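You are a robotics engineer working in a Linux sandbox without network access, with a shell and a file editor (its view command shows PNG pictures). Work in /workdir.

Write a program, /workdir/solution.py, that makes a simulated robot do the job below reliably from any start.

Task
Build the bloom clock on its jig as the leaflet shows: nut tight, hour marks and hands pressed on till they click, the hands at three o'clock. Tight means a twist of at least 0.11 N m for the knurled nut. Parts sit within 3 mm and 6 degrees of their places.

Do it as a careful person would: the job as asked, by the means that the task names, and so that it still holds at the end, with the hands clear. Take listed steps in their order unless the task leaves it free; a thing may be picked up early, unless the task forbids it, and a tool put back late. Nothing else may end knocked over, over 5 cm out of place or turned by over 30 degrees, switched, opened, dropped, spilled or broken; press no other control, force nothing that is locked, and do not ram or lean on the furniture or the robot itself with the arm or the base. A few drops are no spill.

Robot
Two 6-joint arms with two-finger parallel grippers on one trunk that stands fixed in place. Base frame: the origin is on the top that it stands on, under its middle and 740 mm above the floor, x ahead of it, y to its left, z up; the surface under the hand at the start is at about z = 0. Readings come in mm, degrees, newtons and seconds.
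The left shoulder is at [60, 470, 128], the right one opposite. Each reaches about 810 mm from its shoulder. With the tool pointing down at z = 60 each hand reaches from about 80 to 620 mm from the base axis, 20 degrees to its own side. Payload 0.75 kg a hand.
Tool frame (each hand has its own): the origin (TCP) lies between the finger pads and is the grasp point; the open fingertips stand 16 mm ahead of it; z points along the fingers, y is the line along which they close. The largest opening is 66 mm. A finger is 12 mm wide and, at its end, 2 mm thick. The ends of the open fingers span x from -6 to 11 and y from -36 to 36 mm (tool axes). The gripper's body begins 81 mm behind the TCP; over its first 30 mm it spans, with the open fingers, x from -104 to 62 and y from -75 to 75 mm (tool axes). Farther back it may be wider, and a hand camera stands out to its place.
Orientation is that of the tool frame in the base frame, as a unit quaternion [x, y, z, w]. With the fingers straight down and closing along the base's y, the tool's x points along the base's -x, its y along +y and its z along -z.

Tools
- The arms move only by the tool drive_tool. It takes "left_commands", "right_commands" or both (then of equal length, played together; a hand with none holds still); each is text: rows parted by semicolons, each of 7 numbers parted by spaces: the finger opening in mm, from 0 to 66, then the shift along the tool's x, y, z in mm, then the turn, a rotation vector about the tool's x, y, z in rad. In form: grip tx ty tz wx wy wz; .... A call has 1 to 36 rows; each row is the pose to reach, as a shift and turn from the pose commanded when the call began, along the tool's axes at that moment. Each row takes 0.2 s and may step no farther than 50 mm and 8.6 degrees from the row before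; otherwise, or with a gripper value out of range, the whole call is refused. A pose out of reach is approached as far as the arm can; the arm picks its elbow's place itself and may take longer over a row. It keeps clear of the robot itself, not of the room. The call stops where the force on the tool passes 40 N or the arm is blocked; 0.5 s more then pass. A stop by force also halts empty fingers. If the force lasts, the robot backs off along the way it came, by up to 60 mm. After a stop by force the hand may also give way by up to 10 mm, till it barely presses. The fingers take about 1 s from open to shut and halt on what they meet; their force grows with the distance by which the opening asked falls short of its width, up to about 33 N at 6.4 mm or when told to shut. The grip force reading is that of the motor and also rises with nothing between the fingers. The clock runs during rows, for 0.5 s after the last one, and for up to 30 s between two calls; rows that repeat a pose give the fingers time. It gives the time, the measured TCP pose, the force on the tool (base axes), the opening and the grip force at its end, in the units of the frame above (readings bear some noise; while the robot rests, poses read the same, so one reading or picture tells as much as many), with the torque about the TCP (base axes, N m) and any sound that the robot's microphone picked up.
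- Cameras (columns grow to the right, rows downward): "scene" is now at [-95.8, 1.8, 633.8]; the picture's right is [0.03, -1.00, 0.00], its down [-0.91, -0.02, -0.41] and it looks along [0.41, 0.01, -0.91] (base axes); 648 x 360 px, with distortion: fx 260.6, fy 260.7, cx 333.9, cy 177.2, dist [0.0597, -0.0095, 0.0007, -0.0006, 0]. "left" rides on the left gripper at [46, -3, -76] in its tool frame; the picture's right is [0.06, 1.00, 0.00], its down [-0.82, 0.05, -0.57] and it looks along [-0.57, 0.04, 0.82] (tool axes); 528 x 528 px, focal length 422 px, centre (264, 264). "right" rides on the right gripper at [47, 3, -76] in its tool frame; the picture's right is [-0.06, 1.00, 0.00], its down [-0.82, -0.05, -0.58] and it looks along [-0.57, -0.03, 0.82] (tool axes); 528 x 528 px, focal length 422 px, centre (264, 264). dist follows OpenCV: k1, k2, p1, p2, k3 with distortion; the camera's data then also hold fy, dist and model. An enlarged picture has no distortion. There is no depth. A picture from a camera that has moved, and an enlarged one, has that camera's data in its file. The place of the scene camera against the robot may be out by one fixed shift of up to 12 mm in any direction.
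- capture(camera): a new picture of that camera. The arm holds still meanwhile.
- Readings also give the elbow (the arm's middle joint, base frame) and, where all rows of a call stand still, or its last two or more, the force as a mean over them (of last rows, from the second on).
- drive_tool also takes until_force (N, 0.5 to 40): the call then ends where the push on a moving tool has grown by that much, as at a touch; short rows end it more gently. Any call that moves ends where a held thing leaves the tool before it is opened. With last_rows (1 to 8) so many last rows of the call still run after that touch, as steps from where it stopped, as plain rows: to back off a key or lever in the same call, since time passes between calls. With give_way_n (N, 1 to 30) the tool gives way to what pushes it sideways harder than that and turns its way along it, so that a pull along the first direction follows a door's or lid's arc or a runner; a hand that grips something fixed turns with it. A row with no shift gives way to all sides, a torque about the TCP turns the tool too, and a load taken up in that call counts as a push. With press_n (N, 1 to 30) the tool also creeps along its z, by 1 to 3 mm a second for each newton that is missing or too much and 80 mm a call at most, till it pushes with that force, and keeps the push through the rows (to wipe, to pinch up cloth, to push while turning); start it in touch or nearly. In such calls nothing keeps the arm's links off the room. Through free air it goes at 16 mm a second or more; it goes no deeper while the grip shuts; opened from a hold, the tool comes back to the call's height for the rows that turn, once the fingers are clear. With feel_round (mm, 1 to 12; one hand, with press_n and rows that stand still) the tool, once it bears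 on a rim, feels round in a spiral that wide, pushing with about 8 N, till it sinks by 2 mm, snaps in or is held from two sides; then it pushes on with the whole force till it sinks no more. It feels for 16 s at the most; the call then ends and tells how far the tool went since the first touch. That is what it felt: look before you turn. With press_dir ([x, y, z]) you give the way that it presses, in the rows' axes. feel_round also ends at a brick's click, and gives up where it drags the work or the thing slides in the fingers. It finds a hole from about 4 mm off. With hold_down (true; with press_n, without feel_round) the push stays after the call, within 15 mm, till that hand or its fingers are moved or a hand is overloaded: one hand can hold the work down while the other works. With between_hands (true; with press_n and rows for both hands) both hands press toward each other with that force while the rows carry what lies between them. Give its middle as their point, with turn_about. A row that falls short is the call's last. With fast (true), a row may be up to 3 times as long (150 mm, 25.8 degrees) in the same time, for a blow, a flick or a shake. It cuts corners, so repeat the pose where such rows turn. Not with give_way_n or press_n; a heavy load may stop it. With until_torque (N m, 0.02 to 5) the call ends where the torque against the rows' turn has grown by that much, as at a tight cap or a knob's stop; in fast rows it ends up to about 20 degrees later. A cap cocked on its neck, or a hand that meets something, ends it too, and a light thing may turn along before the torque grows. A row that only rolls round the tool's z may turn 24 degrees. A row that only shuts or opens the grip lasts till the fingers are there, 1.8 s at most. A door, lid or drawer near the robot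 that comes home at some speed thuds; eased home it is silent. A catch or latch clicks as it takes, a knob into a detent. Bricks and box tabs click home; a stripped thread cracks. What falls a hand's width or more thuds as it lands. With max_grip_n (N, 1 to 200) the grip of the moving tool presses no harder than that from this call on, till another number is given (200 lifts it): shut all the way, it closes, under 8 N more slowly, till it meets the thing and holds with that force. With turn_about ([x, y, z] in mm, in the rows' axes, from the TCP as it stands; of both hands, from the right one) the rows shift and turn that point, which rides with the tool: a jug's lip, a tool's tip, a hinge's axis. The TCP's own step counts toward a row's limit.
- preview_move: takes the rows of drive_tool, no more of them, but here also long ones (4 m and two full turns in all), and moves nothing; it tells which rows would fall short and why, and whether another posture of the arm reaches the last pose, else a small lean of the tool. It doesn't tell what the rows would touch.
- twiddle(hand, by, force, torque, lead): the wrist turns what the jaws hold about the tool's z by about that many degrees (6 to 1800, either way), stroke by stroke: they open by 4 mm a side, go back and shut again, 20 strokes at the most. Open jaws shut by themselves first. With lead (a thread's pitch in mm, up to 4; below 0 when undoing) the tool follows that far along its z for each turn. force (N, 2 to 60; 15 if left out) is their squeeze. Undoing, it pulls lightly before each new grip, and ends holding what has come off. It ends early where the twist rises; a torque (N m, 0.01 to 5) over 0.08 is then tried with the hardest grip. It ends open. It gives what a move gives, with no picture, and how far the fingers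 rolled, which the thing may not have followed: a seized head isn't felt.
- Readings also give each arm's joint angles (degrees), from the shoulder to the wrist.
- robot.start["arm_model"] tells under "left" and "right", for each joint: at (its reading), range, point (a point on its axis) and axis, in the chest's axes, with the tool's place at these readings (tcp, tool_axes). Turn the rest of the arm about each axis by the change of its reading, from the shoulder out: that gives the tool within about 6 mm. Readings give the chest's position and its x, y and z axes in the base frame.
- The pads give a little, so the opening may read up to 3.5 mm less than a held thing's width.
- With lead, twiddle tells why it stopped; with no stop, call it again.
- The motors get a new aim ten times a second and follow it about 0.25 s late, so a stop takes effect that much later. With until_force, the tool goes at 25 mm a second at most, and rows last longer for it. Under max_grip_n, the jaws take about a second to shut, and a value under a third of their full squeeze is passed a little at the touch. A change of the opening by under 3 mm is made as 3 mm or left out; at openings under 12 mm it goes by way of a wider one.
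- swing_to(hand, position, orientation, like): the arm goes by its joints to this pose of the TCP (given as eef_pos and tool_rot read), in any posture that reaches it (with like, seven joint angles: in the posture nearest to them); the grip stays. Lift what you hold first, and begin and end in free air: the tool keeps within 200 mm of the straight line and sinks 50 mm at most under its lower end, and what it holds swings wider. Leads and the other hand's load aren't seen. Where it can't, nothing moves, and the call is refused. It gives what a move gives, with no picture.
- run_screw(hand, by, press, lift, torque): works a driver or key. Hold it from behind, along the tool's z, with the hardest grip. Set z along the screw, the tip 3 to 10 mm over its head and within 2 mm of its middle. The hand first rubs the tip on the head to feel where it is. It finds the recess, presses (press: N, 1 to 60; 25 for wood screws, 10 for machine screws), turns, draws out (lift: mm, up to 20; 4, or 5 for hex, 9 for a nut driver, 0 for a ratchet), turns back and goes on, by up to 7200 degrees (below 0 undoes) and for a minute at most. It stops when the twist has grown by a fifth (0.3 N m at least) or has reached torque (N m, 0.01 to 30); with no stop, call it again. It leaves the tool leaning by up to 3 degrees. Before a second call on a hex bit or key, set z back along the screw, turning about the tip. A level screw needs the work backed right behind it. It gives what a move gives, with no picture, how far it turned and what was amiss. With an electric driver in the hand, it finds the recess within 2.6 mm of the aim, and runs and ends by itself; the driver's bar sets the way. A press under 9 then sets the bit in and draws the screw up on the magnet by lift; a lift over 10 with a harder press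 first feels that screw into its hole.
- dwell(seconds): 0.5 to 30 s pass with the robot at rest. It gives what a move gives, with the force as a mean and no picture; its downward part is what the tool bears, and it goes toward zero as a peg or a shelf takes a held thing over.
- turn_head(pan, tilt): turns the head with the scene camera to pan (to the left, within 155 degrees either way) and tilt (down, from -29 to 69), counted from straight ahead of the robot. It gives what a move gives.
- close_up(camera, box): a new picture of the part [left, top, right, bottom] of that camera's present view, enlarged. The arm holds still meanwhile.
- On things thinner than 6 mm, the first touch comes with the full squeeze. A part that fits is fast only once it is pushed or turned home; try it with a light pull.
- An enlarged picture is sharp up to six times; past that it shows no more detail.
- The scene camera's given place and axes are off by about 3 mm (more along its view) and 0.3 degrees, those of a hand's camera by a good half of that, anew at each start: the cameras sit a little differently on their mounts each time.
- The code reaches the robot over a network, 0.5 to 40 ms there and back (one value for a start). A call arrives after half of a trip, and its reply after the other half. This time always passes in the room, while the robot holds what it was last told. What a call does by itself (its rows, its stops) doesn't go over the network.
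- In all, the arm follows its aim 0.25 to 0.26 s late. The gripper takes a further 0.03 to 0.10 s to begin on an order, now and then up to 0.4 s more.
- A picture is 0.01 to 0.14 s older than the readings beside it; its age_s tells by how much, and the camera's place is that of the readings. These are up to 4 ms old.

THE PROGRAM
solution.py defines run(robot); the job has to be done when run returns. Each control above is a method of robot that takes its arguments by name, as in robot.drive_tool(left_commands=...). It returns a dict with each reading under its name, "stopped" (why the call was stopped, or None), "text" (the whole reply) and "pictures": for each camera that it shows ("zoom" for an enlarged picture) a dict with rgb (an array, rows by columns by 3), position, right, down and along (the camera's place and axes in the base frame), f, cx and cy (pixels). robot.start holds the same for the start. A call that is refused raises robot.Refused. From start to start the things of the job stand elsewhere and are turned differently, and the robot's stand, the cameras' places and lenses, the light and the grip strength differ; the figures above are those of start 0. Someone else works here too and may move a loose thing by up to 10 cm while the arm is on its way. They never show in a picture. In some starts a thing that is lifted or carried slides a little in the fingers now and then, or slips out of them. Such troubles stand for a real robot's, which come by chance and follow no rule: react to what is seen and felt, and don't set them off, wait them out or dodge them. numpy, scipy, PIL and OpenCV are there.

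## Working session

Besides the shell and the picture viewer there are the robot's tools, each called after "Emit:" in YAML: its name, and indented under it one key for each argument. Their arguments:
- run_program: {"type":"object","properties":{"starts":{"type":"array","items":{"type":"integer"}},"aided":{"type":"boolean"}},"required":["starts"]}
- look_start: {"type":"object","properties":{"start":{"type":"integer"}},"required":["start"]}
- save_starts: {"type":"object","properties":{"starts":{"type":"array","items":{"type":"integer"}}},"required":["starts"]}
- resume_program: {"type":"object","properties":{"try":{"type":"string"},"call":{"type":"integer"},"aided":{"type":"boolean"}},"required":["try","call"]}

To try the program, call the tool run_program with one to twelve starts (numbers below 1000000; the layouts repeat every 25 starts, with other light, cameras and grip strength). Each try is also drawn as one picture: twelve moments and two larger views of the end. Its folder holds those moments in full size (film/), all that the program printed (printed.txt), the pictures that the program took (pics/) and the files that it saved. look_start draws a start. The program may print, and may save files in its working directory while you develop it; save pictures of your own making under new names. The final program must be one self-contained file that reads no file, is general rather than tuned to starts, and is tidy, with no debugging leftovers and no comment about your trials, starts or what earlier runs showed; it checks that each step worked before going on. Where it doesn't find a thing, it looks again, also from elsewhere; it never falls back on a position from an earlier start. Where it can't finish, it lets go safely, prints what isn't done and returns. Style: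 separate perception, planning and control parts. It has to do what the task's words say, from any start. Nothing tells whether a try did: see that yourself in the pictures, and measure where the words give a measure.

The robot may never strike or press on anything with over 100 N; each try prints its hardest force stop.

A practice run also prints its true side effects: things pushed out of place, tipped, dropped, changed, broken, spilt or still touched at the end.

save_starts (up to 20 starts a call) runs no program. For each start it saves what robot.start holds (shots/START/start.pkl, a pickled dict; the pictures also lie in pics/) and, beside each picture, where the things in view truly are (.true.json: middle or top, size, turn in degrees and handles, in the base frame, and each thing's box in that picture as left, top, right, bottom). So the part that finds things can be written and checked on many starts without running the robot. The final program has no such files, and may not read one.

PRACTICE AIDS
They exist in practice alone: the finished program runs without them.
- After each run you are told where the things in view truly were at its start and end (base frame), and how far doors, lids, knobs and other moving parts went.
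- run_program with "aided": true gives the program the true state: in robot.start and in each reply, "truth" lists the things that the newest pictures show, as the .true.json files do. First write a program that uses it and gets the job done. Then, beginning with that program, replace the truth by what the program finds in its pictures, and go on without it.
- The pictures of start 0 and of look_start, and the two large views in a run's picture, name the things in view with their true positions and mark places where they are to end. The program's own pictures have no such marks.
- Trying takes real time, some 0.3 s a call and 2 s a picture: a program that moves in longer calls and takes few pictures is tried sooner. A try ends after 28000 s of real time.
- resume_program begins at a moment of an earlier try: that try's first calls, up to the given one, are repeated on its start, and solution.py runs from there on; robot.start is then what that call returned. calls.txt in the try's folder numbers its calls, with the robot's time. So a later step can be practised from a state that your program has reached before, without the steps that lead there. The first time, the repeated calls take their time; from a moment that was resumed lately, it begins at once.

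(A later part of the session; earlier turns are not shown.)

```bash
cd /workdir; cat src/g_close.py src/f_survey.py src/d_zedges.py
```

```text
# ======================================================================================
# Perception: measuring things closely, with a hand's camera
# ======================================================================================

def turned_body(piece):
    return np.concatenate([circle(radius, height, 40) for radius, height in piece])


def case_body():
    return np.concatenate([box_corners(np.subtract(inset, (CASE_HALF, CASE_HALF, 0)), np.subtract((CASE_HALF, CASE_HALF, CASE_TOP), inset))
                           for inset in ((0, 2, 2), (2, 0, 2), (2, 2, 0), (0.6, 0.6, 2), (0.6, 2, 0.6), (2, 0.6, 0.6))])


def blade_body(kind):
    length, width = BLADE_LENGTH[kind], BLADE_HALF_WIDTH[kind]
    corners = [(5.5, 2.93), (0.72 * length, width), (length, 0)]
    return np.array([(x, side * y, z) for x, y in corners for side in (-1, 1) for z in (0, 0.9)])


def bodies_of(kind):
    """The corners of each convex body of a part."""
    extra = [case_body()] if kind == "movement" else [blade_body(kind)] if kind in BLADE_LENGTH else []
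    return [turned_body(piece) for piece in PIECES[kind]] + extra


def mark_outline(kind, view, frame):
    """What is seen at a graze mirrors its surroundings, so the edges of such faces are left out."""
    pin, head = (turned_body(piece) for piece in PIECES[kind])
    end, (_, bevel, top), eye = PIECES[kind][0][0], PIECES[kind][1], apply(inverse(frame), view.eye)

    def facing(edges, rise):
        return (unit(eye - edges[:, 0]) * unit(unit(edges[:, 0] * [1, 1, 0]) + rise * UP)).sum(1)

    stem, rim = (silhouette_edges(view, frame, body, 1.0, [other]) for body, other in ((pin, head), (head, pin)))
    if unit(eye - top[1] * UP)[2] > 0.06:
        upper, lower = circle_edges(*top, 40), circle_edges(*bevel, 32)
        creases = np.r_[upper[np.abs(facing(upper, 1) - 0.25) > 0.25], lower[facing(lower, 0) > 0.2]]
        return [(goldness(view), np.r_[stem, rim[rim[:, 0, 2] < bevel[1] - 0.1]]), (view.rgb, creases)]
    creases = [(view.rgb, np.r_[circle_edges(*end, 10), silhouette_edges(view, frame, pin, 1.5)])] if eye[2] < 0 else []
    return [(goldness(view), np.r_[stem, rim]), *creases]


def washer_outline(kind, view, frame):
    return [(redness(view), silhouette_edges(view, frame, turned_body(PIECES[kind][0]), 1.2))]


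def nut_outline(kind, view, frame):
    radius, top = PIECES[kind][0][-1]
    return [(view.rgb, np.r_[circle_edges(BORE[kind], top, 32), circle_edges(radius, top, 32)])]


def hand_outline(kind, view, frame):
    hub, blade, (radius, top) = turned_body(PIECES[kind][0]), blade_body(kind), PIECES[kind][0][-1]
    return [(tealness(view), silhouette_edges(view, frame, hub, 1.0, [blade])),
            (tealness(view), silhouette_edges(view, frame, blade, 2.0, [hub])),
            (view.rgb, np.r_[circle_edges(BORE[kind], top, 16), circle_edges(radius, top, 20)])]


def shaft_outline(lowest, view, frame):
    """The movement's threaded bush, its white sleeve and its pin, from a height upward."""
    images = goldness(view), view.channel(-0.6, 0, 1.3), goldness(view)
    shown = [(image, turned_body([(radius, max(height, lowest)) for radius, height in piece]))
             for image, piece in zip(images, PIECES["movement"]) if piece[-1][1] > lowest + 1]
    return [(image, silhouette_edges(view, frame, body, 0.6, [above for _, above in shown[index + 1:]]))
            for index, (image, body) in enumerate(shown)]


def movement_outline(kind, view, frame):
    """A side of the case that is seen at a graze does not look dark, and is taken to be hidden."""
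    shaft, case, eye = [turned_body(piece) for piece in PIECES[kind]], case_body(), apply(inverse(frame), view.eye)
    grazed = (np.abs(eye[:2]) - CASE_HALF < 0.12 * np.linalg.norm(eye)) & (case[:, :2] * eye[:2] > 0) & (np.abs(eye[:2]) > CASE_HALF)
    case[:, :2] -= 0.12 * (CASE_TOP - case[:, 2:]) * grazed * np.sign(eye[:2])
    return [(darkness(view), silhouette_edges(view, frame, case, 2.0, shaft))] + shaft_outline(0, view, frame)


OUTLINES = {"small mark": mark_outline, "large mark": mark_outline, "washer": washer_outline, "nut": nut_outline,
            "hour hand": hand_outline, "minute hand": hand_outline, "movement": movement_outline}


def outline_of(kind):
    return partial(OUTLINES[kind], kind)


def jig_outline(view, frame):
    base = turned_body([(JIG_RADIUS, 0), (JIG_RADIUS, JIG_TOP - 0.5)])
    tops = [circle_edges(POST_RADIUS - 0.4, POST_TOP, 12) + [place, np.zeros(3)] for place in circle(POST_CIRCLE, 0, 6)]
    bracket = [(NEST_OUTER, NEST_GAP), (NEST_OUTER, NEST_OUTER), (NEST_GAP, NEST_OUTER),
               (NEST_GAP, NEST_INNER), (NEST_INNER, NEST_INNER), (NEST_INNER, NEST_GAP)]
    tops += [polygon_edges(np.c_[bracket, np.full(6, NEST_TOP)] @ rot_z(turn), 3) for turn in range(0, 360, 90)]
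    return [(woodness(view), silhouette_edges(view, frame, base, 6)), (view.rgb, np.concatenate(tops))]


def finger_outline(opening, view, frame):
    corners = np.array([[-4.2, 0.6, 8], [-1.6, -0.13, 16], [9.0, -0.13, 16], [10.2, 7.3, 6]]) + [0, opening / 2, 0]
    return [(darkness(view), polygon_edges(chain, 0.8, closed=False)) for chain in (corners[::-1], corners * [1, -1, 1])]


def resting(kind, middle, floor, turn):
    """A part that rests on a top with this turn, with its middle over a place."""
    frame = pose(middle, turn) @ pose(-GRIPS[kind].middle * UP)
    lowest = min(apply(frame, turned_body(piece))[:, 2].min() for piece in PIECES[kind])
    return Part(kind, shifted(frame, (floor - lowest) * UP))


def locate_shaft(view, movement, lowest):
    """The movement's frame, shifted level to where its shaft is seen, which is bare from a height upward."""
    outline, middle = partial(shaft_outline, lowest), (lowest + PIECES["movement"][-1][-1][1]) / 2
    seen = apply(search_outline(view, outline, movement, 4, 0.4).frame, middle * UP)
    frame = pose(view.on_plane(view.project(seen), movement[2, 3] + middle) - middle * UP, movement[:3, :3])
    frame, share, _ = fit_outline([view], outline, frame, (1, 1, 0, 0, 0, 0), (0.8, 0.5, 0.3))
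    trace("shaft", view, Part("movement", frame), part=Part("movement", movement), share=share)
    if share < 0.5:
        raise Trouble("the movement's shaft is not to be seen")
    return frame


def ways_to_lie(part):
    """How a part that was found roughly may truly lie."""
    kind, frame = part
    if kind in MARKS:
        middle = middle_of(part)
        floor = min(apply(frame, turned_body(piece))[:, 2].min() for piece in PIECES[kind])
        turns = [np.eye(3), rot_y(180)] + [rot_z(way) @ rot_y(tilt) for tilt in (44, 90) for way in range(0, 360, 15)]
        return [resting(size, middle, floor, turn) for size in MARKS for turn in turns]
    turns = np.arange(-9, 9.1, 1.5) if kind == "movement" or kind in BLADE_LENGTH else [0]
    return [Part(size, frame @ pose(rotation=rot_z(turn))) for size in (BLADE_LENGTH if kind in BLADE_LENGTH else [kind]) for turn in turns]


def ways_to_turn(part):
    """How a part may have turned about its axis."""
    spins = [0] if part.kind in ROUND else np.arange(-24, 24.1, 2)
    return [Part(part.kind, part.frame @ pose(rotation=rot_z(spin))) for spin in spins]


def ways_to_slide(part):
    """How a part may have slid down between the fingers."""
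    return [Part(part.kind, shifted(part.frame, -depth * UP)) for depth in range(0, 17 if part.kind == "movement" else 7, 2)]


def ways_to_pivot(part, closing):
    """How a part may have turned between fingers that close along a direction."""
    middle = pose(middle_of(part))
    pivots = [middle @ nudge(np.r_[0, 0, 0, angle * closing]) @ inverse(middle) for angle in range(-28, 29, 4)]
    return [Part(kind, pivot @ frame) for pivot in pivots for kind, frame in ways_to_turn(part)]


def fit_part(view, guesses, reach, tilt=0.0, held=False):
    """The kind and the fit of the best of some guesses.

    The part is sought within reach across the line of sight, and its axis within the tilt.
    Unless it is held, it keeps the height that was guessed.
    """
    found = [(search_outline(view, outline_of(guess.kind), guess.frame, reach), guess) for guess in guesses]
    found.sort(key=lambda item: -evidence(item[0]))
    fits = []
    for (frame, _, _), (kind, guess) in found[:4]:
        if not held:
            frame = pose(view.on_plane(view.project(frame[:3, 3]), guess[2, 3]), frame[:3, :3])
        lean = max(tilt, 5.0 if abs(frame[2, 2]) < 0.9 and len(guesses) > 1 else 0.0)
        spin = 0.0 if kind in ROUND else 3.0
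        fits.append((kind, fit_outline([view], outline_of(kind), frame, (2, 2, 2 * held, lean, lean, spin))))
    LOG[:] = [(round(f.share, 2), k[:2], round(angle_between(f.frame[:3, 2], UP))) for k, f in fits]
    return max(fits, key=lambda item: evidence(item[1]))


def measure_part(view, guesses, reach, tilt=0.0, held=False):
    """The best of some guesses, fitted to a picture; None if none of them fits."""
    kind, fit = fit_part(view, guesses, reach, tilt, held)
    return Part(kind, fit.frame) if fit.share > 0.6 else None


def measure_loose(view, part):
    """How a part that was found roughly lies, also if that is higher or lower than was thought; None if it is not made out."""
    kind, fit = fit_part(view, ways_to_lie(part), 16 if part.kind == "movement" else 10)
    turns = (0, 0, 0 if kind in ROUND else 3) if abs(fit.frame[2, 2]) > 0.97 else (4, 4, 0)
    free = fit_outline([view], outline_of(kind), fit.frame, (8, 8, 8, *turns))
    LOG.append(("free", round(fit.share, 2), round(free.share, 2), round(free.frame[2, 3] - fit.frame[2, 3], 1)))
    if kind != "movement" and 2.5 < abs(free.frame[2, 3] - fit.frame[2, 3]) and free.frame[2, 3] > -1.5 and free.share > max(fit.share, 0.8):
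        fit = free
    return levelled(Part(kind, fit.frame)) if fit.share > 0.68 else None


def measure_in_fingers(view, part, closing):
    """A held part as it is seen, also if it has slid or turned; None if it is not there."""
    def bettered(fit, guesses):
        other = fit if fit.share > 0.88 else fit_part(view, guesses, 7, 3.0, held=True)[1]
        return other if other.share > fit.share + 0.05 and evidence(other) > evidence(fit) + 3 else fit

    fit = fit_outline([view], outline_of(part.kind), part.frame, (2, 2, 2, 3, 3, 3 * (part.kind not in ROUND)))
    shares = [round(fit.share, 2)]
    fit = bettered(fit, ways_to_slide(part))
    shares.append(round(fit.share, 2))
    fit = bettered(fit, ways_to_pivot(part, closing) + ways_to_pivot(Part(part.kind, fit.frame), closing))
    LOG[:] = shares + [round(fit.share, 2)]
    return Part(part.kind, fit.frame) if fit.share > 0.55 else None


# ======================================================================================
# Perception: finding things roughly, in an overhead picture in which the table's grey is 100
# ======================================================================================

BENCH_MIDDLE, BENCH_REACH = (BENCH_LOW + BENCH_HIGH) / 2, (BENCH_HIGH - BENCH_LOW).max() / 2


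def best_match(view, image, height, kernels, per_mm, middle=BENCH_MIDDLE, reach=BENCH_REACH):
    """The level frame at which one of these kernels, listed by their turn, fits an image best, and how well."""
    rim = max(len(kernel) for kernel in kernels.values()) // 2
    flat = view.flatten(image.astype(np.float32), pose([*middle[:2], height]), reach + rim / per_mm, per_mm)
    matches = {turn: peak(cv2.matchTemplate(flat, kernel, cv2.TM_CCORR)) for turn, kernel in kernels.items()}
    turn = max(matches, key=lambda turn: matches[turn][1])
    return pose([*middle[:2] + matches[turn][0] / per_mm, 0], rot_z(turn)), matches[turn][1]


def patches(view, mask, least, most):
    """The pixels of each patch in a mask whose area on the table lies between these, in square mm."""
    count, labels, stats, _ = cv2.connectedComponentsWithStats(mask.astype(np.uint8))
    for label in range(1, count):
        left, top, width, height, size = stats[label]
        if least < size / view.scale(view.on_plane([left, top], 0)) ** 2 < most:
            yield np.argwhere(labels[top:top + height, left:left + width] == label)[:, ::-1] + [left + 0.5, top + 0.5]


def values_at(image, pixels):
    return image[pixels[:, 1].astype(int), pixels[:, 0].astype(int)]


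def tidied(mask, gaps, specks=1):
    """A mask with its narrow gaps filled and its narrow specks taken away; both widths are in pixels."""
    closed = cv2.morphologyEx(mask.astype(np.uint8), cv2.MORPH_CLOSE, cv2.getStructuringElement(cv2.MORPH_ELLIPSE, (gaps, gaps)))
    return cv2.morphologyEx(closed, cv2.MORPH_OPEN, cv2.getStructuringElement(cv2.MORPH_ELLIPSE, (specks, specks)))


def wood_mask(view):
    return (yellow_share(view) > 0.25) & (view.rgb[..., 1] > 0.6 * view.rgb[..., 0])


def gold_mask(view):
    red, green, _ = np.moveaxis(view.rgb, -1, 0)
    share = yellow_share(view)
    return ((share > 0.61) | (share > 0.3) & (red > 190)) & (green > 0.5 * red)


def find_leaflet(view):
    """The frame in the middle of the leaflet's foot, with x pointing behind it, by its white margin."""
    kernels = {turn: box_kernel((5, LEAFLET_HALF_WIDTH), 12, turn, 0.4, front_only=True) for turn in range(-24, 25)}
    frame, score = best_match(view, np.clip(view.rgb.min(2) - 95, 0, 30), 0, kernels, 0.4)
    return frame @ pose([-10, 0, 0]) if score > 8 else None


def find_jig(view):
    """The jig's frame, by its round base and its two screws."""
    wood = wood_mask(view)
    frame, score = best_match(view, wood, JIG_TOP, {0: ring_kernel(0, JIG_RADIUS, 12, 0.5)}, 0.5)
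    matches = [best_match(view, ~wood, screw[2], {0: ring_kernel(0, 4, 4, 2)}, 2, screw, 18) for screw in apply(frame, JIG_SCREWS)]
    left, right = (screw[:3, 3] for screw, _ in matches)
    if min(score, *(strength for _, strength in matches)) < 0.4 or abs(flat_distance(left, right) - 2 * JIG_SCREWS[0, 1]) > 6:
        return None
    return pose((left + right) / 2, rot_z(heading(left - right) - 90))


def find_board(view, jig):
    """The frame of the board on which some of the parts are laid out."""
    wood = (yellow_share(view) > 0.25).astype(np.float32)
    cv2.fillConvexPoly(wood, view.project(apply(jig, circle(JIG_RADIUS + 3, JIG_TOP))).astype(np.int32), 0)
    kernels = {turn: box_kernel(np.add(BOARD_HALF, 3), 10, turn, 0.3) for turn in range(-42, 43, 3)}
    frame, score = best_match(view, wood, BOARD_TOP / 2, kernels, 0.3)
    if score < 0.55:
        return None
    corners = box_corners((-BOARD_HALF[0], -BOARD_HALF[1], 0), (*BOARD_HALF, BOARD_TOP))
    image = 100 * yellow_share(view).clip(0, 0.42)
    return fit_outline([view], lambda view, frame: [(image, silhouette_edges(view, frame, corners, 6))],
                       frame, (5, 5, 0, 0, 0, 3), (8, 4, 2)).frame


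def find_movement(view, bench):
    """Gold with a dark square case round it."""
    dark = (brightness(view) < 62) & (view.rgb.min(2) > 0.65 * view.rgb.max(2))
    gold = tidied(gold_mask(view), 5)
    kernels = {turn: box_kernel((CASE_HALF + 2, CASE_HALF + 2), 10, turn, 0.5) for turn in range(-45, 45, 5)}
    cases = []
    for pixels in patches(view, gold, 25, 400):
        foot = bench.foot_under(view, pixels.mean(0), 25)
        if view.flatten(dark.astype(np.float32), pose(foot + CASE_TOP * UP), 20, 0.5).mean() > 0.55:
            cases.append((*best_match(view, dark | gold, foot[2] + CASE_TOP / 2, kernels, 0.5, foot, 14), foot[2]))
    return [Part("movement", shifted(frame, height * UP)) for frame, score, height in cases if score > 0.4][:1]


def find_marks(view, bench):
    """Gold patches, the largest first, each taken to stand upright."""
    sized = []
    for pixels in patches(view, tidied(gold_mask(view), 5, 7), 75, 900):
        foot = bench.foot_under(view, pixels.mean(0), 9)
        if bench.on_board(foot, 8):
            foot = view.on_plane(pixels.mean(0), BOARD_TOP - MARK_PIN + 9) - 9 * UP
        slant = flat_distance(foot, view.eye) / view.eye[2]
        sized.append((len(pixels) / view.scale(foot) ** 2 / (195 + 130 * slant), foot))
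    return [Part("large mark" if size > 1 else "small mark", pose(foot)) for size, foot in sorted(sized, key=lambda item: -item[0])]


def find_washer(view, bench):
    washers = []
    for pixels in patches(view, (redness(view) > 20) & (yellow_share(view) > 0.62), 250, 900):
        foot = view.on_plane(pixels.mean(0), WASHER_REST + 1.5) - 1.5 * UP
        if bench.board is None or flat_distance(foot, apply(bench.board, BOARD_POST)) > 12:
            foot = bench.foot_under(view, pixels.mean(0), 1.5)
        washers.append(Part("washer", pose(foot)))
    return washers


def find_hands(view, bench):
    """Teal patches: the hub is where one is thickest, the tip lies farthest from it."""
    mask, hands = (tealness(view) > 22) & (view.rgb[..., 0] < 0.5 * view.rgb[..., 1]), []
    thickness = cv2.distanceTransform(tidied(mask, 13), cv2.DIST_L2, 5)
    for pixels in patches(view, mask, 220, 1100):
        depth = values_at(thickness, pixels)
        hub = bench.foot_under(view, pixels[depth > 0.8 * depth.max()].mean(0), 4)
        reaches = view.on_plane(pixels, hub[2] + 1) - hub
        tip = reaches[np.argmax(np.linalg.norm(reaches, axis=1))]
        kind = min(BLADE_LENGTH, key=lambda kind: abs(BLADE_LENGTH[kind] - 1 - np.linalg.norm(tip)))
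        hands.append(Part(kind, pose(hub, rot_z(heading(tip)))))
    return hands


def find_nut(view, bench):
    """Dark bores with an even grey ring round them, the clearest first."""
    per_mm, light = view.scale(np.zeros(3)), brightness(view)
    grey = (view.rgb.min(2) > 0.75 * view.rgb.max(2)) & (light > 62)
    ring, bore = (np.maximum(ring_kernel(*radii, 1, per_mm), 0) for radii in ((5.5, 9.5), (0, 3.4)))
    shade = cv2.filter2D(light, -1, bore) / (cv2.filter2D(light, -1, ring) + 1)
    likely = (shade < 0.5) & (cv2.filter2D(grey.astype(np.float32), -1, ring) > 0.9)
    spots = sorted(patches(view, likely, 0, 60), key=lambda pixels: values_at(shade, pixels).min())
    return [Part("nut", pose(bench.foot_under(view, pixels.mean(0), 9))) for pixels in spots]


def find_parts(view, bench):
    """All that looks like a loose part of the kit and lies where one can."""
    for part in bench.fitted:
        bodies = map(turned_body, PIECES[part.kind]) if part.kind == "movement" else bodies_of(part.kind)
        for corners in (apply(part.frame, body) for body in bodies):
            if not bench.on_face(corners[0]) or corners[:, 2].max() > bench.face[2, 3] + 1:
                view.paint_over(corners, (100, 100, 100), 4)
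    cases = find_movement(view, bench)
    others = [part for find in (find_marks, find_washer, find_hands, find_nut) for part in find(view, bench)
              if not any(flat_distance(part.frame[:3, 3], case.frame[:3, 3]) < 1.2 * CASE_HALF for case in cases)]
    return [part for part in cases + others if bench.may_lie_at(part.frame[:3, 3])]


# ======================================================================================
# Perception: fitting outlines to edges
# ======================================================================================
# An outline is a function of a view and a frame. It lists pairs of an image and of the edges to be seen in it.
# An edge is a point and a direction in that frame. A one-channel image is brighter on an edge's left.

LEAST_STEP = 4.0
# Where an outline lies best, the share of its edges in sight that are met there, and how many are in sight.
Fit = namedtuple("Fit", "frame share count")


def evidence(fit):
    return (fit.share - 0.45) * fit.count


def polygon_edges(corners, step, closed=True):
    """Edges at even steps along a polygon."""
    corners = np.asarray(corners, float)
    if closed:
        corners = np.r_[corners, corners[:1]]
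    sides = np.diff(corners, axis=0)
    lengths = np.linalg.norm(sides, axis=1)
    ends, count = np.cumsum(lengths), max(3, int(lengths.sum() / step))
    places = (np.arange(count) + 0.5) * ends[-1] / count
    side = np.searchsorted(ends, places)
    return np.stack([corners[side + 1] - unit(sides[side]) * (ends[side] - places)[:, None], unit(sides[side])], 1)


def circle_edges(radius, height, count):
    return np.stack([circle(radius, height, count), circle(1.0, 0.0, count) @ rot_z(-90)], 1)


def silhouette_edges(view, frame, corners, step, behind=()):
    """The edges that bound a convex body in a picture, but for those within the outline of other bodies."""
    pixels = view.project(apply(frame, corners)).astype(np.float32)
    edges = polygon_edges(corners[cv2.convexHull(pixels, clockwise=True, returnPoints=False).ravel()], step)
    for body in behind:
        edges = edges[~view.overlaps(apply(frame, edges[:, 0]), apply(frame, body))]
    return edges


def edges_in_sight(view, frame, edges):
    """Those edges that can be seen, with their pixels and their normals in the picture."""
    points = apply(frame, edges[:, 0])
    pixels = view.project(points)
    along = unit(view.project(points + 0.01 * edges[:, 1] @ frame[:3, :3].T) - pixels)
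    shown = view.shows(pixels, 3) & ~view.hidden(points)
    return edges[shown], pixels[shown], (along[:, ::-1] * [-1, 1])[shown]


def step_across(before, after):
    return np.linalg.norm(before - after, axis=2) if before.ndim == 3 else before - after


def search_outline(view, outline, frame, reach, grain=0.6):
    """Shifts a frame across the line of sight to where most of its outline meets a step."""
    scale, steps = view.scale(frame[:3, 3]), np.arange(-int(reach / grain), int(reach / grain) + 1) * grain
    shifts = np.stack(np.meshgrid(steps, steps, indexing="ij"), -1).reshape(-1, 1, 2) * scale
    heights = []
    for image, edges in outline(view, frame):
        _, pixels, normals = edges_in_sight(view, frame, edges)
        if len(pixels):
            heights.append(step_across(*(view.sample(image, pixels + shifts + side * grain * scale * normals) for side in (-1, 1))))
    if not heights:
        return Fit(frame, 0.0, 0)
    heights = np.concatenate(heights, 1)
    place, share = peak(np.tanh(heights / 16).mean(1).reshape(len(steps), -1))
    pixel = view.project(frame[:3, 3]) + place * grain * scale
    return Fit(pose(view.eye + view.ray(pixel) * np.linalg.norm(frame[:3, 3] - view.eye), frame[:3, :3]), share, heights.shape[1])


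def sharpest_steps(view, image, pixels, normals, span):
    """Looks across edges, this many pixels either way, for the sharpest step: gives its pixel and its height."""
    steps = np.arange(-14, 15) * span / 12
    lines = pixels[:, None] + steps[:, None] * normals[:, None]
    along = (normals[:, ::-1] * [1, -1])[:, None]
    profiles = np.mean([view.sample(image, lines + aside * along) for aside in (-2, -1, 0, 1, 2)], 0)
    falls = step_across(profiles[:, :-3] + profiles[:, 1:-2], profiles[:, 2:-1] + profiles[:, 3:])
    middles = (steps[:-3] + steps[3:]) / 2
    best = 1 + np.argmax((falls * (1 - 0.4 * (middles / span) ** 2))[:, 1:-1], axis=1)
    before, at, after = (falls[np.arange(len(best)), best + side] for side in (-1, 0, 1))
    fine = np.clip(0.5 * (before - after) / np.minimum(before - 2 * at + after, -1e-9), -1, 1)
    return pixels + (middles[best] + fine * span / 12)[:, None] * normals, at


def fit_outline(views, outline, frame, spreads, reaches=(1.2, 0.6, 0.3)):
    """Moves a thing's frame till its outline lies on the edges in the pictures.

    The spreads tell how far it may shift along each axis of the base frame, and turn about each of its own.
    """
    free, spreads = np.flatnonzero(spreads), np.asarray(spreads, float)
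    expected, change = frame, np.zeros(6)

    def changed(values):
        change[free] = values
        return pose(expected[:3, 3] + change[:3], expected[:3, :3] @ nudge(change)[:3, :3])

    for reach in reaches:
        seen, in_sight = [], 0
        for view in views:
            scale = view.scale(frame[:3, 3])
            for image, edges in outline(view, frame):
                edges, pixels, normals = edges_in_sight(view, frame, edges)
                if len(edges):
                    found, heights = sharpest_steps(view, image, pixels, normals, max(reach * scale, 3.0))
                    clear = heights > LEAST_STEP
                    seen.append((view, edges[clear, 0], found[clear], normals[clear] / max(reach * scale / 5, 0.5)))
                    in_sight += len(edges)
        if sum(len(points) for _, points, _, _ in seen) < 10:
            return Fit(frame, 0.0, 0)

        def misses(values):
            moved = changed(values)
            across = np.concatenate([((view.project(apply(moved, points)) - found) * weights).sum(1)
                                     for view, points, found, weights in seen])
            return np.r_[np.sign(across) * np.sqrt(np.log1p(across ** 2)), 1.5 * values / spreads[free]]

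        fit = least_squares(misses, change[free], method="lm", max_nfev=12 * (len(free) + 1))
        frame = changed(fit.x)
    return Fit(frame, float((np.abs(fit.fun[:-len(free)]) < 1.6).sum() / in_sight), in_sight)
```

```bash
cd /workdir; cat exp/trace.py exp/main.py exp/stress.py exp/dev.py; cat why.sh tmp/show.py; ls runs | tail -20; ls ckpt | head; du -sh runs ckpt; df -h . | tail -1
```

```text
import pickle,time,os,glob
np.set_printoptions(precision=2, suppress=True, linewidth=200)
_T=[]; _R=[None]; LOG=[]
def small(v):
    d=dict(v.__dict__); d['rgb']=np.clip(d['rgb'],0,255).astype(np.uint8); d['channels']={}; return d
def now():
    return max(a.reply['time'] for a in _R[0].arms.values()) if _R[0] else 0
def trace(tag,view,result,**kw):
    n=len(_T); _T.append(tag); txt=f'{n:3d} t={now():.0f} {tag}'
    kw={k:(tuple(v) if isinstance(v,Part) else v) for k,v in kw.items()}
    if isinstance(result,Part):
        txt+=f' {result.kind} {result.frame[:3,3]} tilt {angle_between(result.frame[:3,2],UP):.1f} {LOG}'
        if 'part' in kw: d=inverse(kw['part'][1])@result.frame; txt+=f' d={result.frame[:3,3]-kw["part"][1][:3,3]} {turn_vector(d[:3,:3])}'
    elif view is not None and 'part' in kw: txt+=f' NONE {kw["part"][0]} {kw["part"][1][:3,3]} {LOG}'
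    txt+=''.join(f' {k}={np.round(np.array(v,float),2) if not isinstance(v,str) else v}' for k,v in kw.items() if k!='part' and np.size(v)<13)
    open('trace.txt','a').write(txt.replace('np.float64','')+'\n')
    if view is not None:
        pickle.dump((tag,small(view),tuple(result) if isinstance(result,Part) else result,kw,{s:(a.tool,a.opening) for s,a in _R[0].arms.items()}),open(f'v{n:03d}.pkl','wb'))
_drive=drive_together
def drive_together(aims,**o):
    try: _drive(aims,**o)
    finally:
        for self,rows in aims.items():
            r=self.reply; extra=[l for l in r['text'].split('\n') if not l.startswith(('left','right','time','chest','head')) or 'out of reach' in l]
            P_,A_=joint_axes(self.stated_base,self.read); F_=np.array(r[self.side+'_wrist_force']); tau=-((np.cross(self.stated[:3,3]-P_,F_)/1000+r[self.side+'_ft_torque'])*A_).sum(1)
            open('tau.txt','a').write(' '.join(f'{x:.3f}' for x in (r['time'],self.side=='right',*tau,*(self.aim-self.aim_for(self.joints)),*self.joints))+'\n')
            open('drive.txt','a').write(f"{r['time']:.1f} {self.side[0]} n={len(rows)} {self.tool[:3,3]} q={self.joints.round(1)} F={np.array(r[self.side+'_wrist_force'])} op={self.opening} gf={r[self.side+'_grasp_force']} {r['stopped'] or ''} {extra or ''}\n")
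_settle=Arm.settle
def _slog(self,point,target,within,*a,**k):
    t=self.reply['time']; ok=False
    try: _settle(self,point,target,within,*a,**k); ok=True
    finally: trace('settle',None,None,ok=ok,secs=self.reply['time']-t,miss=target-apply(self.tool,point))
Arm.settle=_slog
class _Proxy:
    def __init__(s,robot): s._r=robot; s.start=robot.start; s.Refused=robot.Refused; s.calls=0; s.last_time=0; s.timed_call=0
    def __getattr__(s,name):
        f=getattr(s._r,name)
        def call(*a,**k):
            s.calls+=1; r=f(*a,**k)
            if 'time' in r: s.last_time=r['time']; s.timed_call=s.calls
            return r
        return call
def _plain(x):
    if isinstance(x,tuple) and hasattr(x,'_fields'): return ('@'+type(x).__name__,[_plain(v) for v in x],id(x))
    if isinstance(x,list): return [_plain(v) for v in x]
    if isinstance(x,dict): return {k:_plain(v) for k,v in x.items()}
    return x
def _fancy(x,memo):
    if isinstance(x,tuple) and x and isinstance(x[0],str) and x[0][:1]=='@':
        if x[2] not in memo: memo[x[2]]=globals()[x[0][1:]](*[_fancy(v,memo) for v in x[1]])
        return memo[x[2]]
    if isinstance(x,list): return [_fancy(v,memo) for v in x]
    if isinstance(x,dict): return {k:_fancy(v,memo) for k,v in x.items()}
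    return x
def _holders(rig): return dict(cal=rig.calibration,bench=rig.bench,cams=rig.cameras,rig=rig,**rig.arms,**getattr(rig,'extra',{}))
def checkpoint(name):
    rig=_R[0]; rob=rig.link.robot; ok=(np.ndarray,list,dict,tuple,float,int,str,bool,type(None))
    r=rob.dwell(seconds=0.5)
    state={k:{n:_plain(v) for n,v in o.__dict__.items() if isinstance(v,ok) and n not in('arms','extra')} for k,o in _holders(rig).items()}
    run=os.path.basename(os.getcwd())
    pickle.dump(dict(name=name,start=dict(rob.start),calls=rob.calls,time=r['time'],n=len(_T),state=state),open(f'/workdir/ckpt/{run}_{rob.calls}_{r["time"]:.1f}.pkl','wb'))
    open('trace.txt','a').write(f'== checkpoint {name} call {rob.calls} t={r["time"]:.1f}\n')
def begin(robot,make=None):
    rob=_Proxy(robot); t=robot.start['time']; ck=None
    if t>1:
        s=os.getcwd().split('_')[-1]; s=[p for p in os.path.basename(os.getcwd()).split('_') if p.startswith('start')][0]
        fs=sorted(glob.glob(f'/workdir/ckpt/*_{s}_*.pkl'),key=lambda f:abs(float(f[:-4].split('_')[-1])-t))
        ck=pickle.load(open(fs[0],'rb')); rob.start=ck['start']; rob.calls=ck['calls']; _T.extend([0]*ck['n']); print('resumed',fs[0],t)
    rig=(make or Rig)(rob); _R[0]=rig
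    if ck:
        memo={}
        for k,o in _holders(rig).items(): o.__dict__.update(_fancy(ck['state'].get(k,{}),memo))
        for a in rig.arms.values(): a.take(robot.start)
    return rig,ck and ck['name']

def run(robot):
    import traceback
    try: job(robot)
    except Exception: open('trace.txt','a').write(traceback.format_exc()); print('EXC')
def make(robot):
    J=Job(robot); J.rig.extra=dict(hand=J.hand,lefthand=J.supply.hands[1],pair=J.pair,job=J); return J.rig
def why(t):
    import traceback
    return str(t) if isinstance(t,Trouble) else 'Error '+traceback.format_exc()
def job(robot):
    rig,stage=begin(robot,make); J=rig.extra['job']; steps=J.steps(); names=[n for n,_ in steps]
    at=0 if stage is None else names.index(stage)+1
    for name,step in steps[at:]:
        if name in SKIP: continue
        if not carried_out(J,name,step):
            print('FAILED at',name); trace('FAILED',None,None)
            if not GO_ON: return
        if name==STOP: break
    rig.make_way(); print('done')
SKIP=[]; STOP=None; GO_ON=False
_print=print
def print(*a):
    if a and ': ' not in str(a[0]): _print(*a)

# practice only: let parts fall at random moments of a carry, and leave the face skewed
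TRIES=4; GO_ON=True; P_DROP=0.3; SKEW=True
_start=int(os.getcwd().split('start')[-1].split('_')[0]); _rng=np.random.default_rng(_start+int(os.path.basename(os.getcwd())[:3])*1000)
_drop=dict(on=False,row=None,done=set(),step=None)
_co=carried_out
def carried_out(job,name,step):
    _drop['step']=name; return _co(job,name,step)
_hover=Hand.hover
def hover(self,seats):
    p=P_DROP*(2.2 if self.held.kind not in MARKS else 1)
    if _drop['step'] not in _drop['done'] and len(seats)<9 and seats[0][1][2,3]>30:
        _drop['done'].add(_drop['step']); _drop['on']=_rng.random()<p
    try: return _hover(self,seats)
    finally: _drop['on']=False
Hand.hover=hover
_follow=Arm.follow
def follow(self,way,stride=42.0):
    if not (_drop['on'] and self.grip==0): return _follow(self,way,stride)
    _drop['on']=False; postures=[]
    for start,end in zip([self.joints,*way],way):
        length,turn=leg_size(self.base,start,end); postures+=[start+s*(end-start) for s in gentle_shares(max(length/stride,turn/7.0))]
    aims=short_steps({self:self.aims_through(postures)})[self]; k=int(_rng.integers(1,len(aims)-2)); aims=aims[:k+5]
    if len(aims)>36: self.drive(aims[:-20]); k-=len(aims)-20; aims=aims[-20:]
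    rows=self.rows(aims).split('; '); wide=self.opening+7
    rows=[r if i<k else ' '.join([f'{wide:.1f}']+r.split()[1:]) for i,r in enumerate(rows)]
    self.take(self.link.call('drive_tool',**{self.side+'_commands':'; '.join(rows)})); self.rest()
    trace('DROP',None,None,at=tool_pose(self.base,aims[min(k+1,len(aims)-1)]+self.offsets)[:3,3],step=_drop['step'])
    self.set_grip(0); raise Stopped('test drop')
Arm.follow=follow
_tighten=Job.tighten_nut
def tighten_nut(self):
    if SKEW and _start%2==0 and 'skew' not in _drop['done']:
        _drop['done'].add('skew'); jig=self.bench.jig; self.bench.jig=jig@pose(rotation=rot_z(_rng.choice([-8,8])))
        try: _tighten(self)
        finally: self.bench.jig=jig
    _tighten(self)
Job.tighten_nut=tighten_nut
import glob,json,pickle,os,sys,time
for _f in sorted(glob.glob('/workdir/src/*.py')): exec(compile(open(_f).read(),_f,'exec'))
np.set_printoptions(precision=2, suppress=True, linewidth=200)
LOG=[]
def trace(*a,**k): pass
def loadpic(f):
    c=json.load(open(f[:-4]+'.json')); c={k:(np.array(v) if isinstance(v,list) else v) for k,v in c.items()}
    c['rgb']=cv2.imread(f)[:,:,::-1].copy(); return c
def gam(i,g=1.5): return (255*(np.clip(i,0,255)/255.)**(1/g)).astype(np.uint8)
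def sheet(ims,cols,out='/workdir/tmp/a.png'):
    H=max(i.shape[0] for i in ims); W=max(i.shape[1] for i in ims); n=(len(ims)+cols-1)//cols
    S=np.zeros((n*H,cols*W,3),np.uint8)
    for k,i in enumerate(ims): S[k//cols*H:k//cols*H+i.shape[0],k%cols*W:k%cols*W+i.shape[1]]=i if i.ndim==3 else i[...,None]
    cv2.imwrite(out,S[:,:,::-1])
def dots(im,px,col=(0,255,0),r=1):
    for p in np.reshape(px,(-1,2)):
        if np.all(np.abs(p)<5000): cv2.circle(im,tuple(int(v) for v in np.round((p-.5)*16)),int(r*16),col,-1,cv2.LINE_AA,4)
def lastrun(start): return sorted(glob.glob(f'/workdir/runs/*_start{start}'))[-1]
def asview(d):
    v=View.__new__(View); v.covers=[]; v.__dict__.update(d); v.channels={}; v.rgb=v.rgb.astype(np.float32); v.covers=[c if c.shape[1]==4 else ConvexHull(c).equations for c in v.covers]; return v
def fit_dims(views,model,x0,reaches,prior=None,show=None):
    """model(x,k,view)->list of (image, frame, edges); edges must keep their count"""
    x=np.array(x0,float)
    for reach in reaches:
        obs=[]
        for k,v in enumerate(views):
            for j,(im,fr,e) in enumerate(model(x,k,v)):
                f,n,h=measure_edges(v,im,fr,e,reach); obs.append((k,j,f,n/v.scale(apply(fr,e[0,0])),h>8))
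        def res(x):
            M={k:model(x,k,v) for k,v in enumerate(views)}
            r=np.concatenate([((views[k].project(apply(M[k][j][1],M[k][j][2][:,0]))-f)*n).sum(1)[ok] for k,j,f,n,ok in obs])/(reach/8)
            return np.r_[r,(x-x0)/(prior if prior is not None else 100)]
        r=least_squares(res,x,loss='cauchy',max_nfev=15); x=r.x
    if show is not None:
        ims=[]
        for k,v in enumerate(views):
            im=gam(v.rgb,1.3).copy()
            for _,fr,e in model(x,k,v): dots(im,v.project(apply(fr,e[:,0])),(0,0,255),1)
            ims.append(im)
        show.extend(ims)
    return x,np.median(np.abs(r.fun))*reach/8
def seg(a,b,n=10):
    a,b=np.array(a,float),np.array(b,float); t=(np.arange(n)+1.)/(n+1)
    return np.stack([a+t[:,None]*(b-a),np.tile(unit(b-a),(n,1))],1)
def drawn(v,part,outline=None,g=1.3):
    im=gam(v.rgb,g).copy()
    if part is not None:
        fr=part.frame if outline is None else part
        for _,e in (outline or outline_of(part.kind))(v,fr):
            if len(e): dots(im,edges_in_sight(v,fr,e)[1],(0,0,255),2)
    return im
def measure_edges(v,im,fr,e,reach):
    pts=apply(fr,e[:,0]); px=v.project(pts); al=unit(v.project(pts+.01*e[:,1]@fr[:3,:3].T)-px); n=al[:,::-1]*[-1,1]
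    f,h=sharpest_steps(v,im,px,n,max(reach*v.scale(pts.mean(0)),3)); return f,n,np.where(v.shows(px,3)&~v.hidden(pts),h,-1)
def _fancy(x,memo):
    if isinstance(x,tuple) and x and isinstance(x[0],str) and x[0][:1]=='@':
        if x[2] not in memo: memo[x[2]]=globals()[x[0][1:]](*[_fancy(v,memo) for v in x[1]])
        return memo[x[2]]
    if isinstance(x,list): return [_fancy(v,memo) for v in x]
    if isinstance(x,dict): return {k:_fancy(v,memo) for k,v in x.items()}
    return x
def loadck(run,name):
    for f in glob.glob(f'/workdir/ckpt/{run.replace("_","_start")}_*.pkl'):
        ck=pickle.load(open(f,'rb'))
        if ck['name']==name:
            S=_fancy(ck['state'],{}); B=Bench(); B.__dict__.update(S['bench']); return B,S
#!/bin/bash
# why.sh run [before]: troubles of a run, with the lines before them
for d in /workdir/runs/$1*; do echo "--- $(basename $d) $(tail -n 1 $d/trace.txt | cut -c1-80)"; grep -h -B${2:-0} "TROUBLE\|Error" $d/trace.txt | grep -v '^--' | cut -c1-${3:-170}; grep -h "leant\|thud\|crack" $d/drive.txt | sed 's/q=.*gf=//' | cut -c1-150 | head -5; done
exec(open('/workdir/exp/dev.py').read())
# show.py cols size run:ids ...
cols,size=int(sys.argv[1]),int(sys.argv[2]); ims=[]
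for a in sys.argv[3:]:
    r,ids=a.split(':'); r=glob.glob(f'/workdir/runs/{r.replace("_","_start")}*' if '*' in r else f'/workdir/runs/{r.replace("_","_start")}')[0]
    fs=sorted(glob.glob(r+'/v*.pkl')) if ids=='all' else [f'{r}/v{int(i):03d}.pkl' for i in ids.split(',')]
    for f in fs:
        tag,v,res,kw,arms=pickle.load(open(f,'rb')); v=asview(v)
        p=Part(*res) if isinstance(res,tuple) else Part(*kw['part']) if 'part' in kw else None
        im=drawn(v,p); im=cv2.resize(im,(size,size*im.shape[0]//im.shape[1]),interpolation=cv2.INTER_AREA); cv2.putText(im,f'{f[-7:-4]} {tag}'+('' if isinstance(res,tuple) else ' ?'),(5,20),0,.6,(255,255,0),2); ims.append(im)
sheet(ims,cols)
038_start7
038_start8
039_start0
040_start1
041_start2
042_start7
043_start0
043_start10
043_start11
043_start12
043_start13
043_start2
043_start8
043_start9
044_start14
044_start15
044_start16
044_start17
044_start18
044_start19
020_start0_109_147.3.pkl
020_start0_77_108.8.pkl
020_start4_79_112.6.pkl
020_start7_75_116.2.pkl
020_start7_95_140.3.pkl
021_start0_116_142.9.pkl
021_start0_77_107.7.pkl
021_start4_120_152.0.pkl
021_start4_79_112.5.pkl
021_start7_118_155.7.pkl
7.8G	runs
1.8G	ckpt
/dev/vda        252G   12G   70G  14% /
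```

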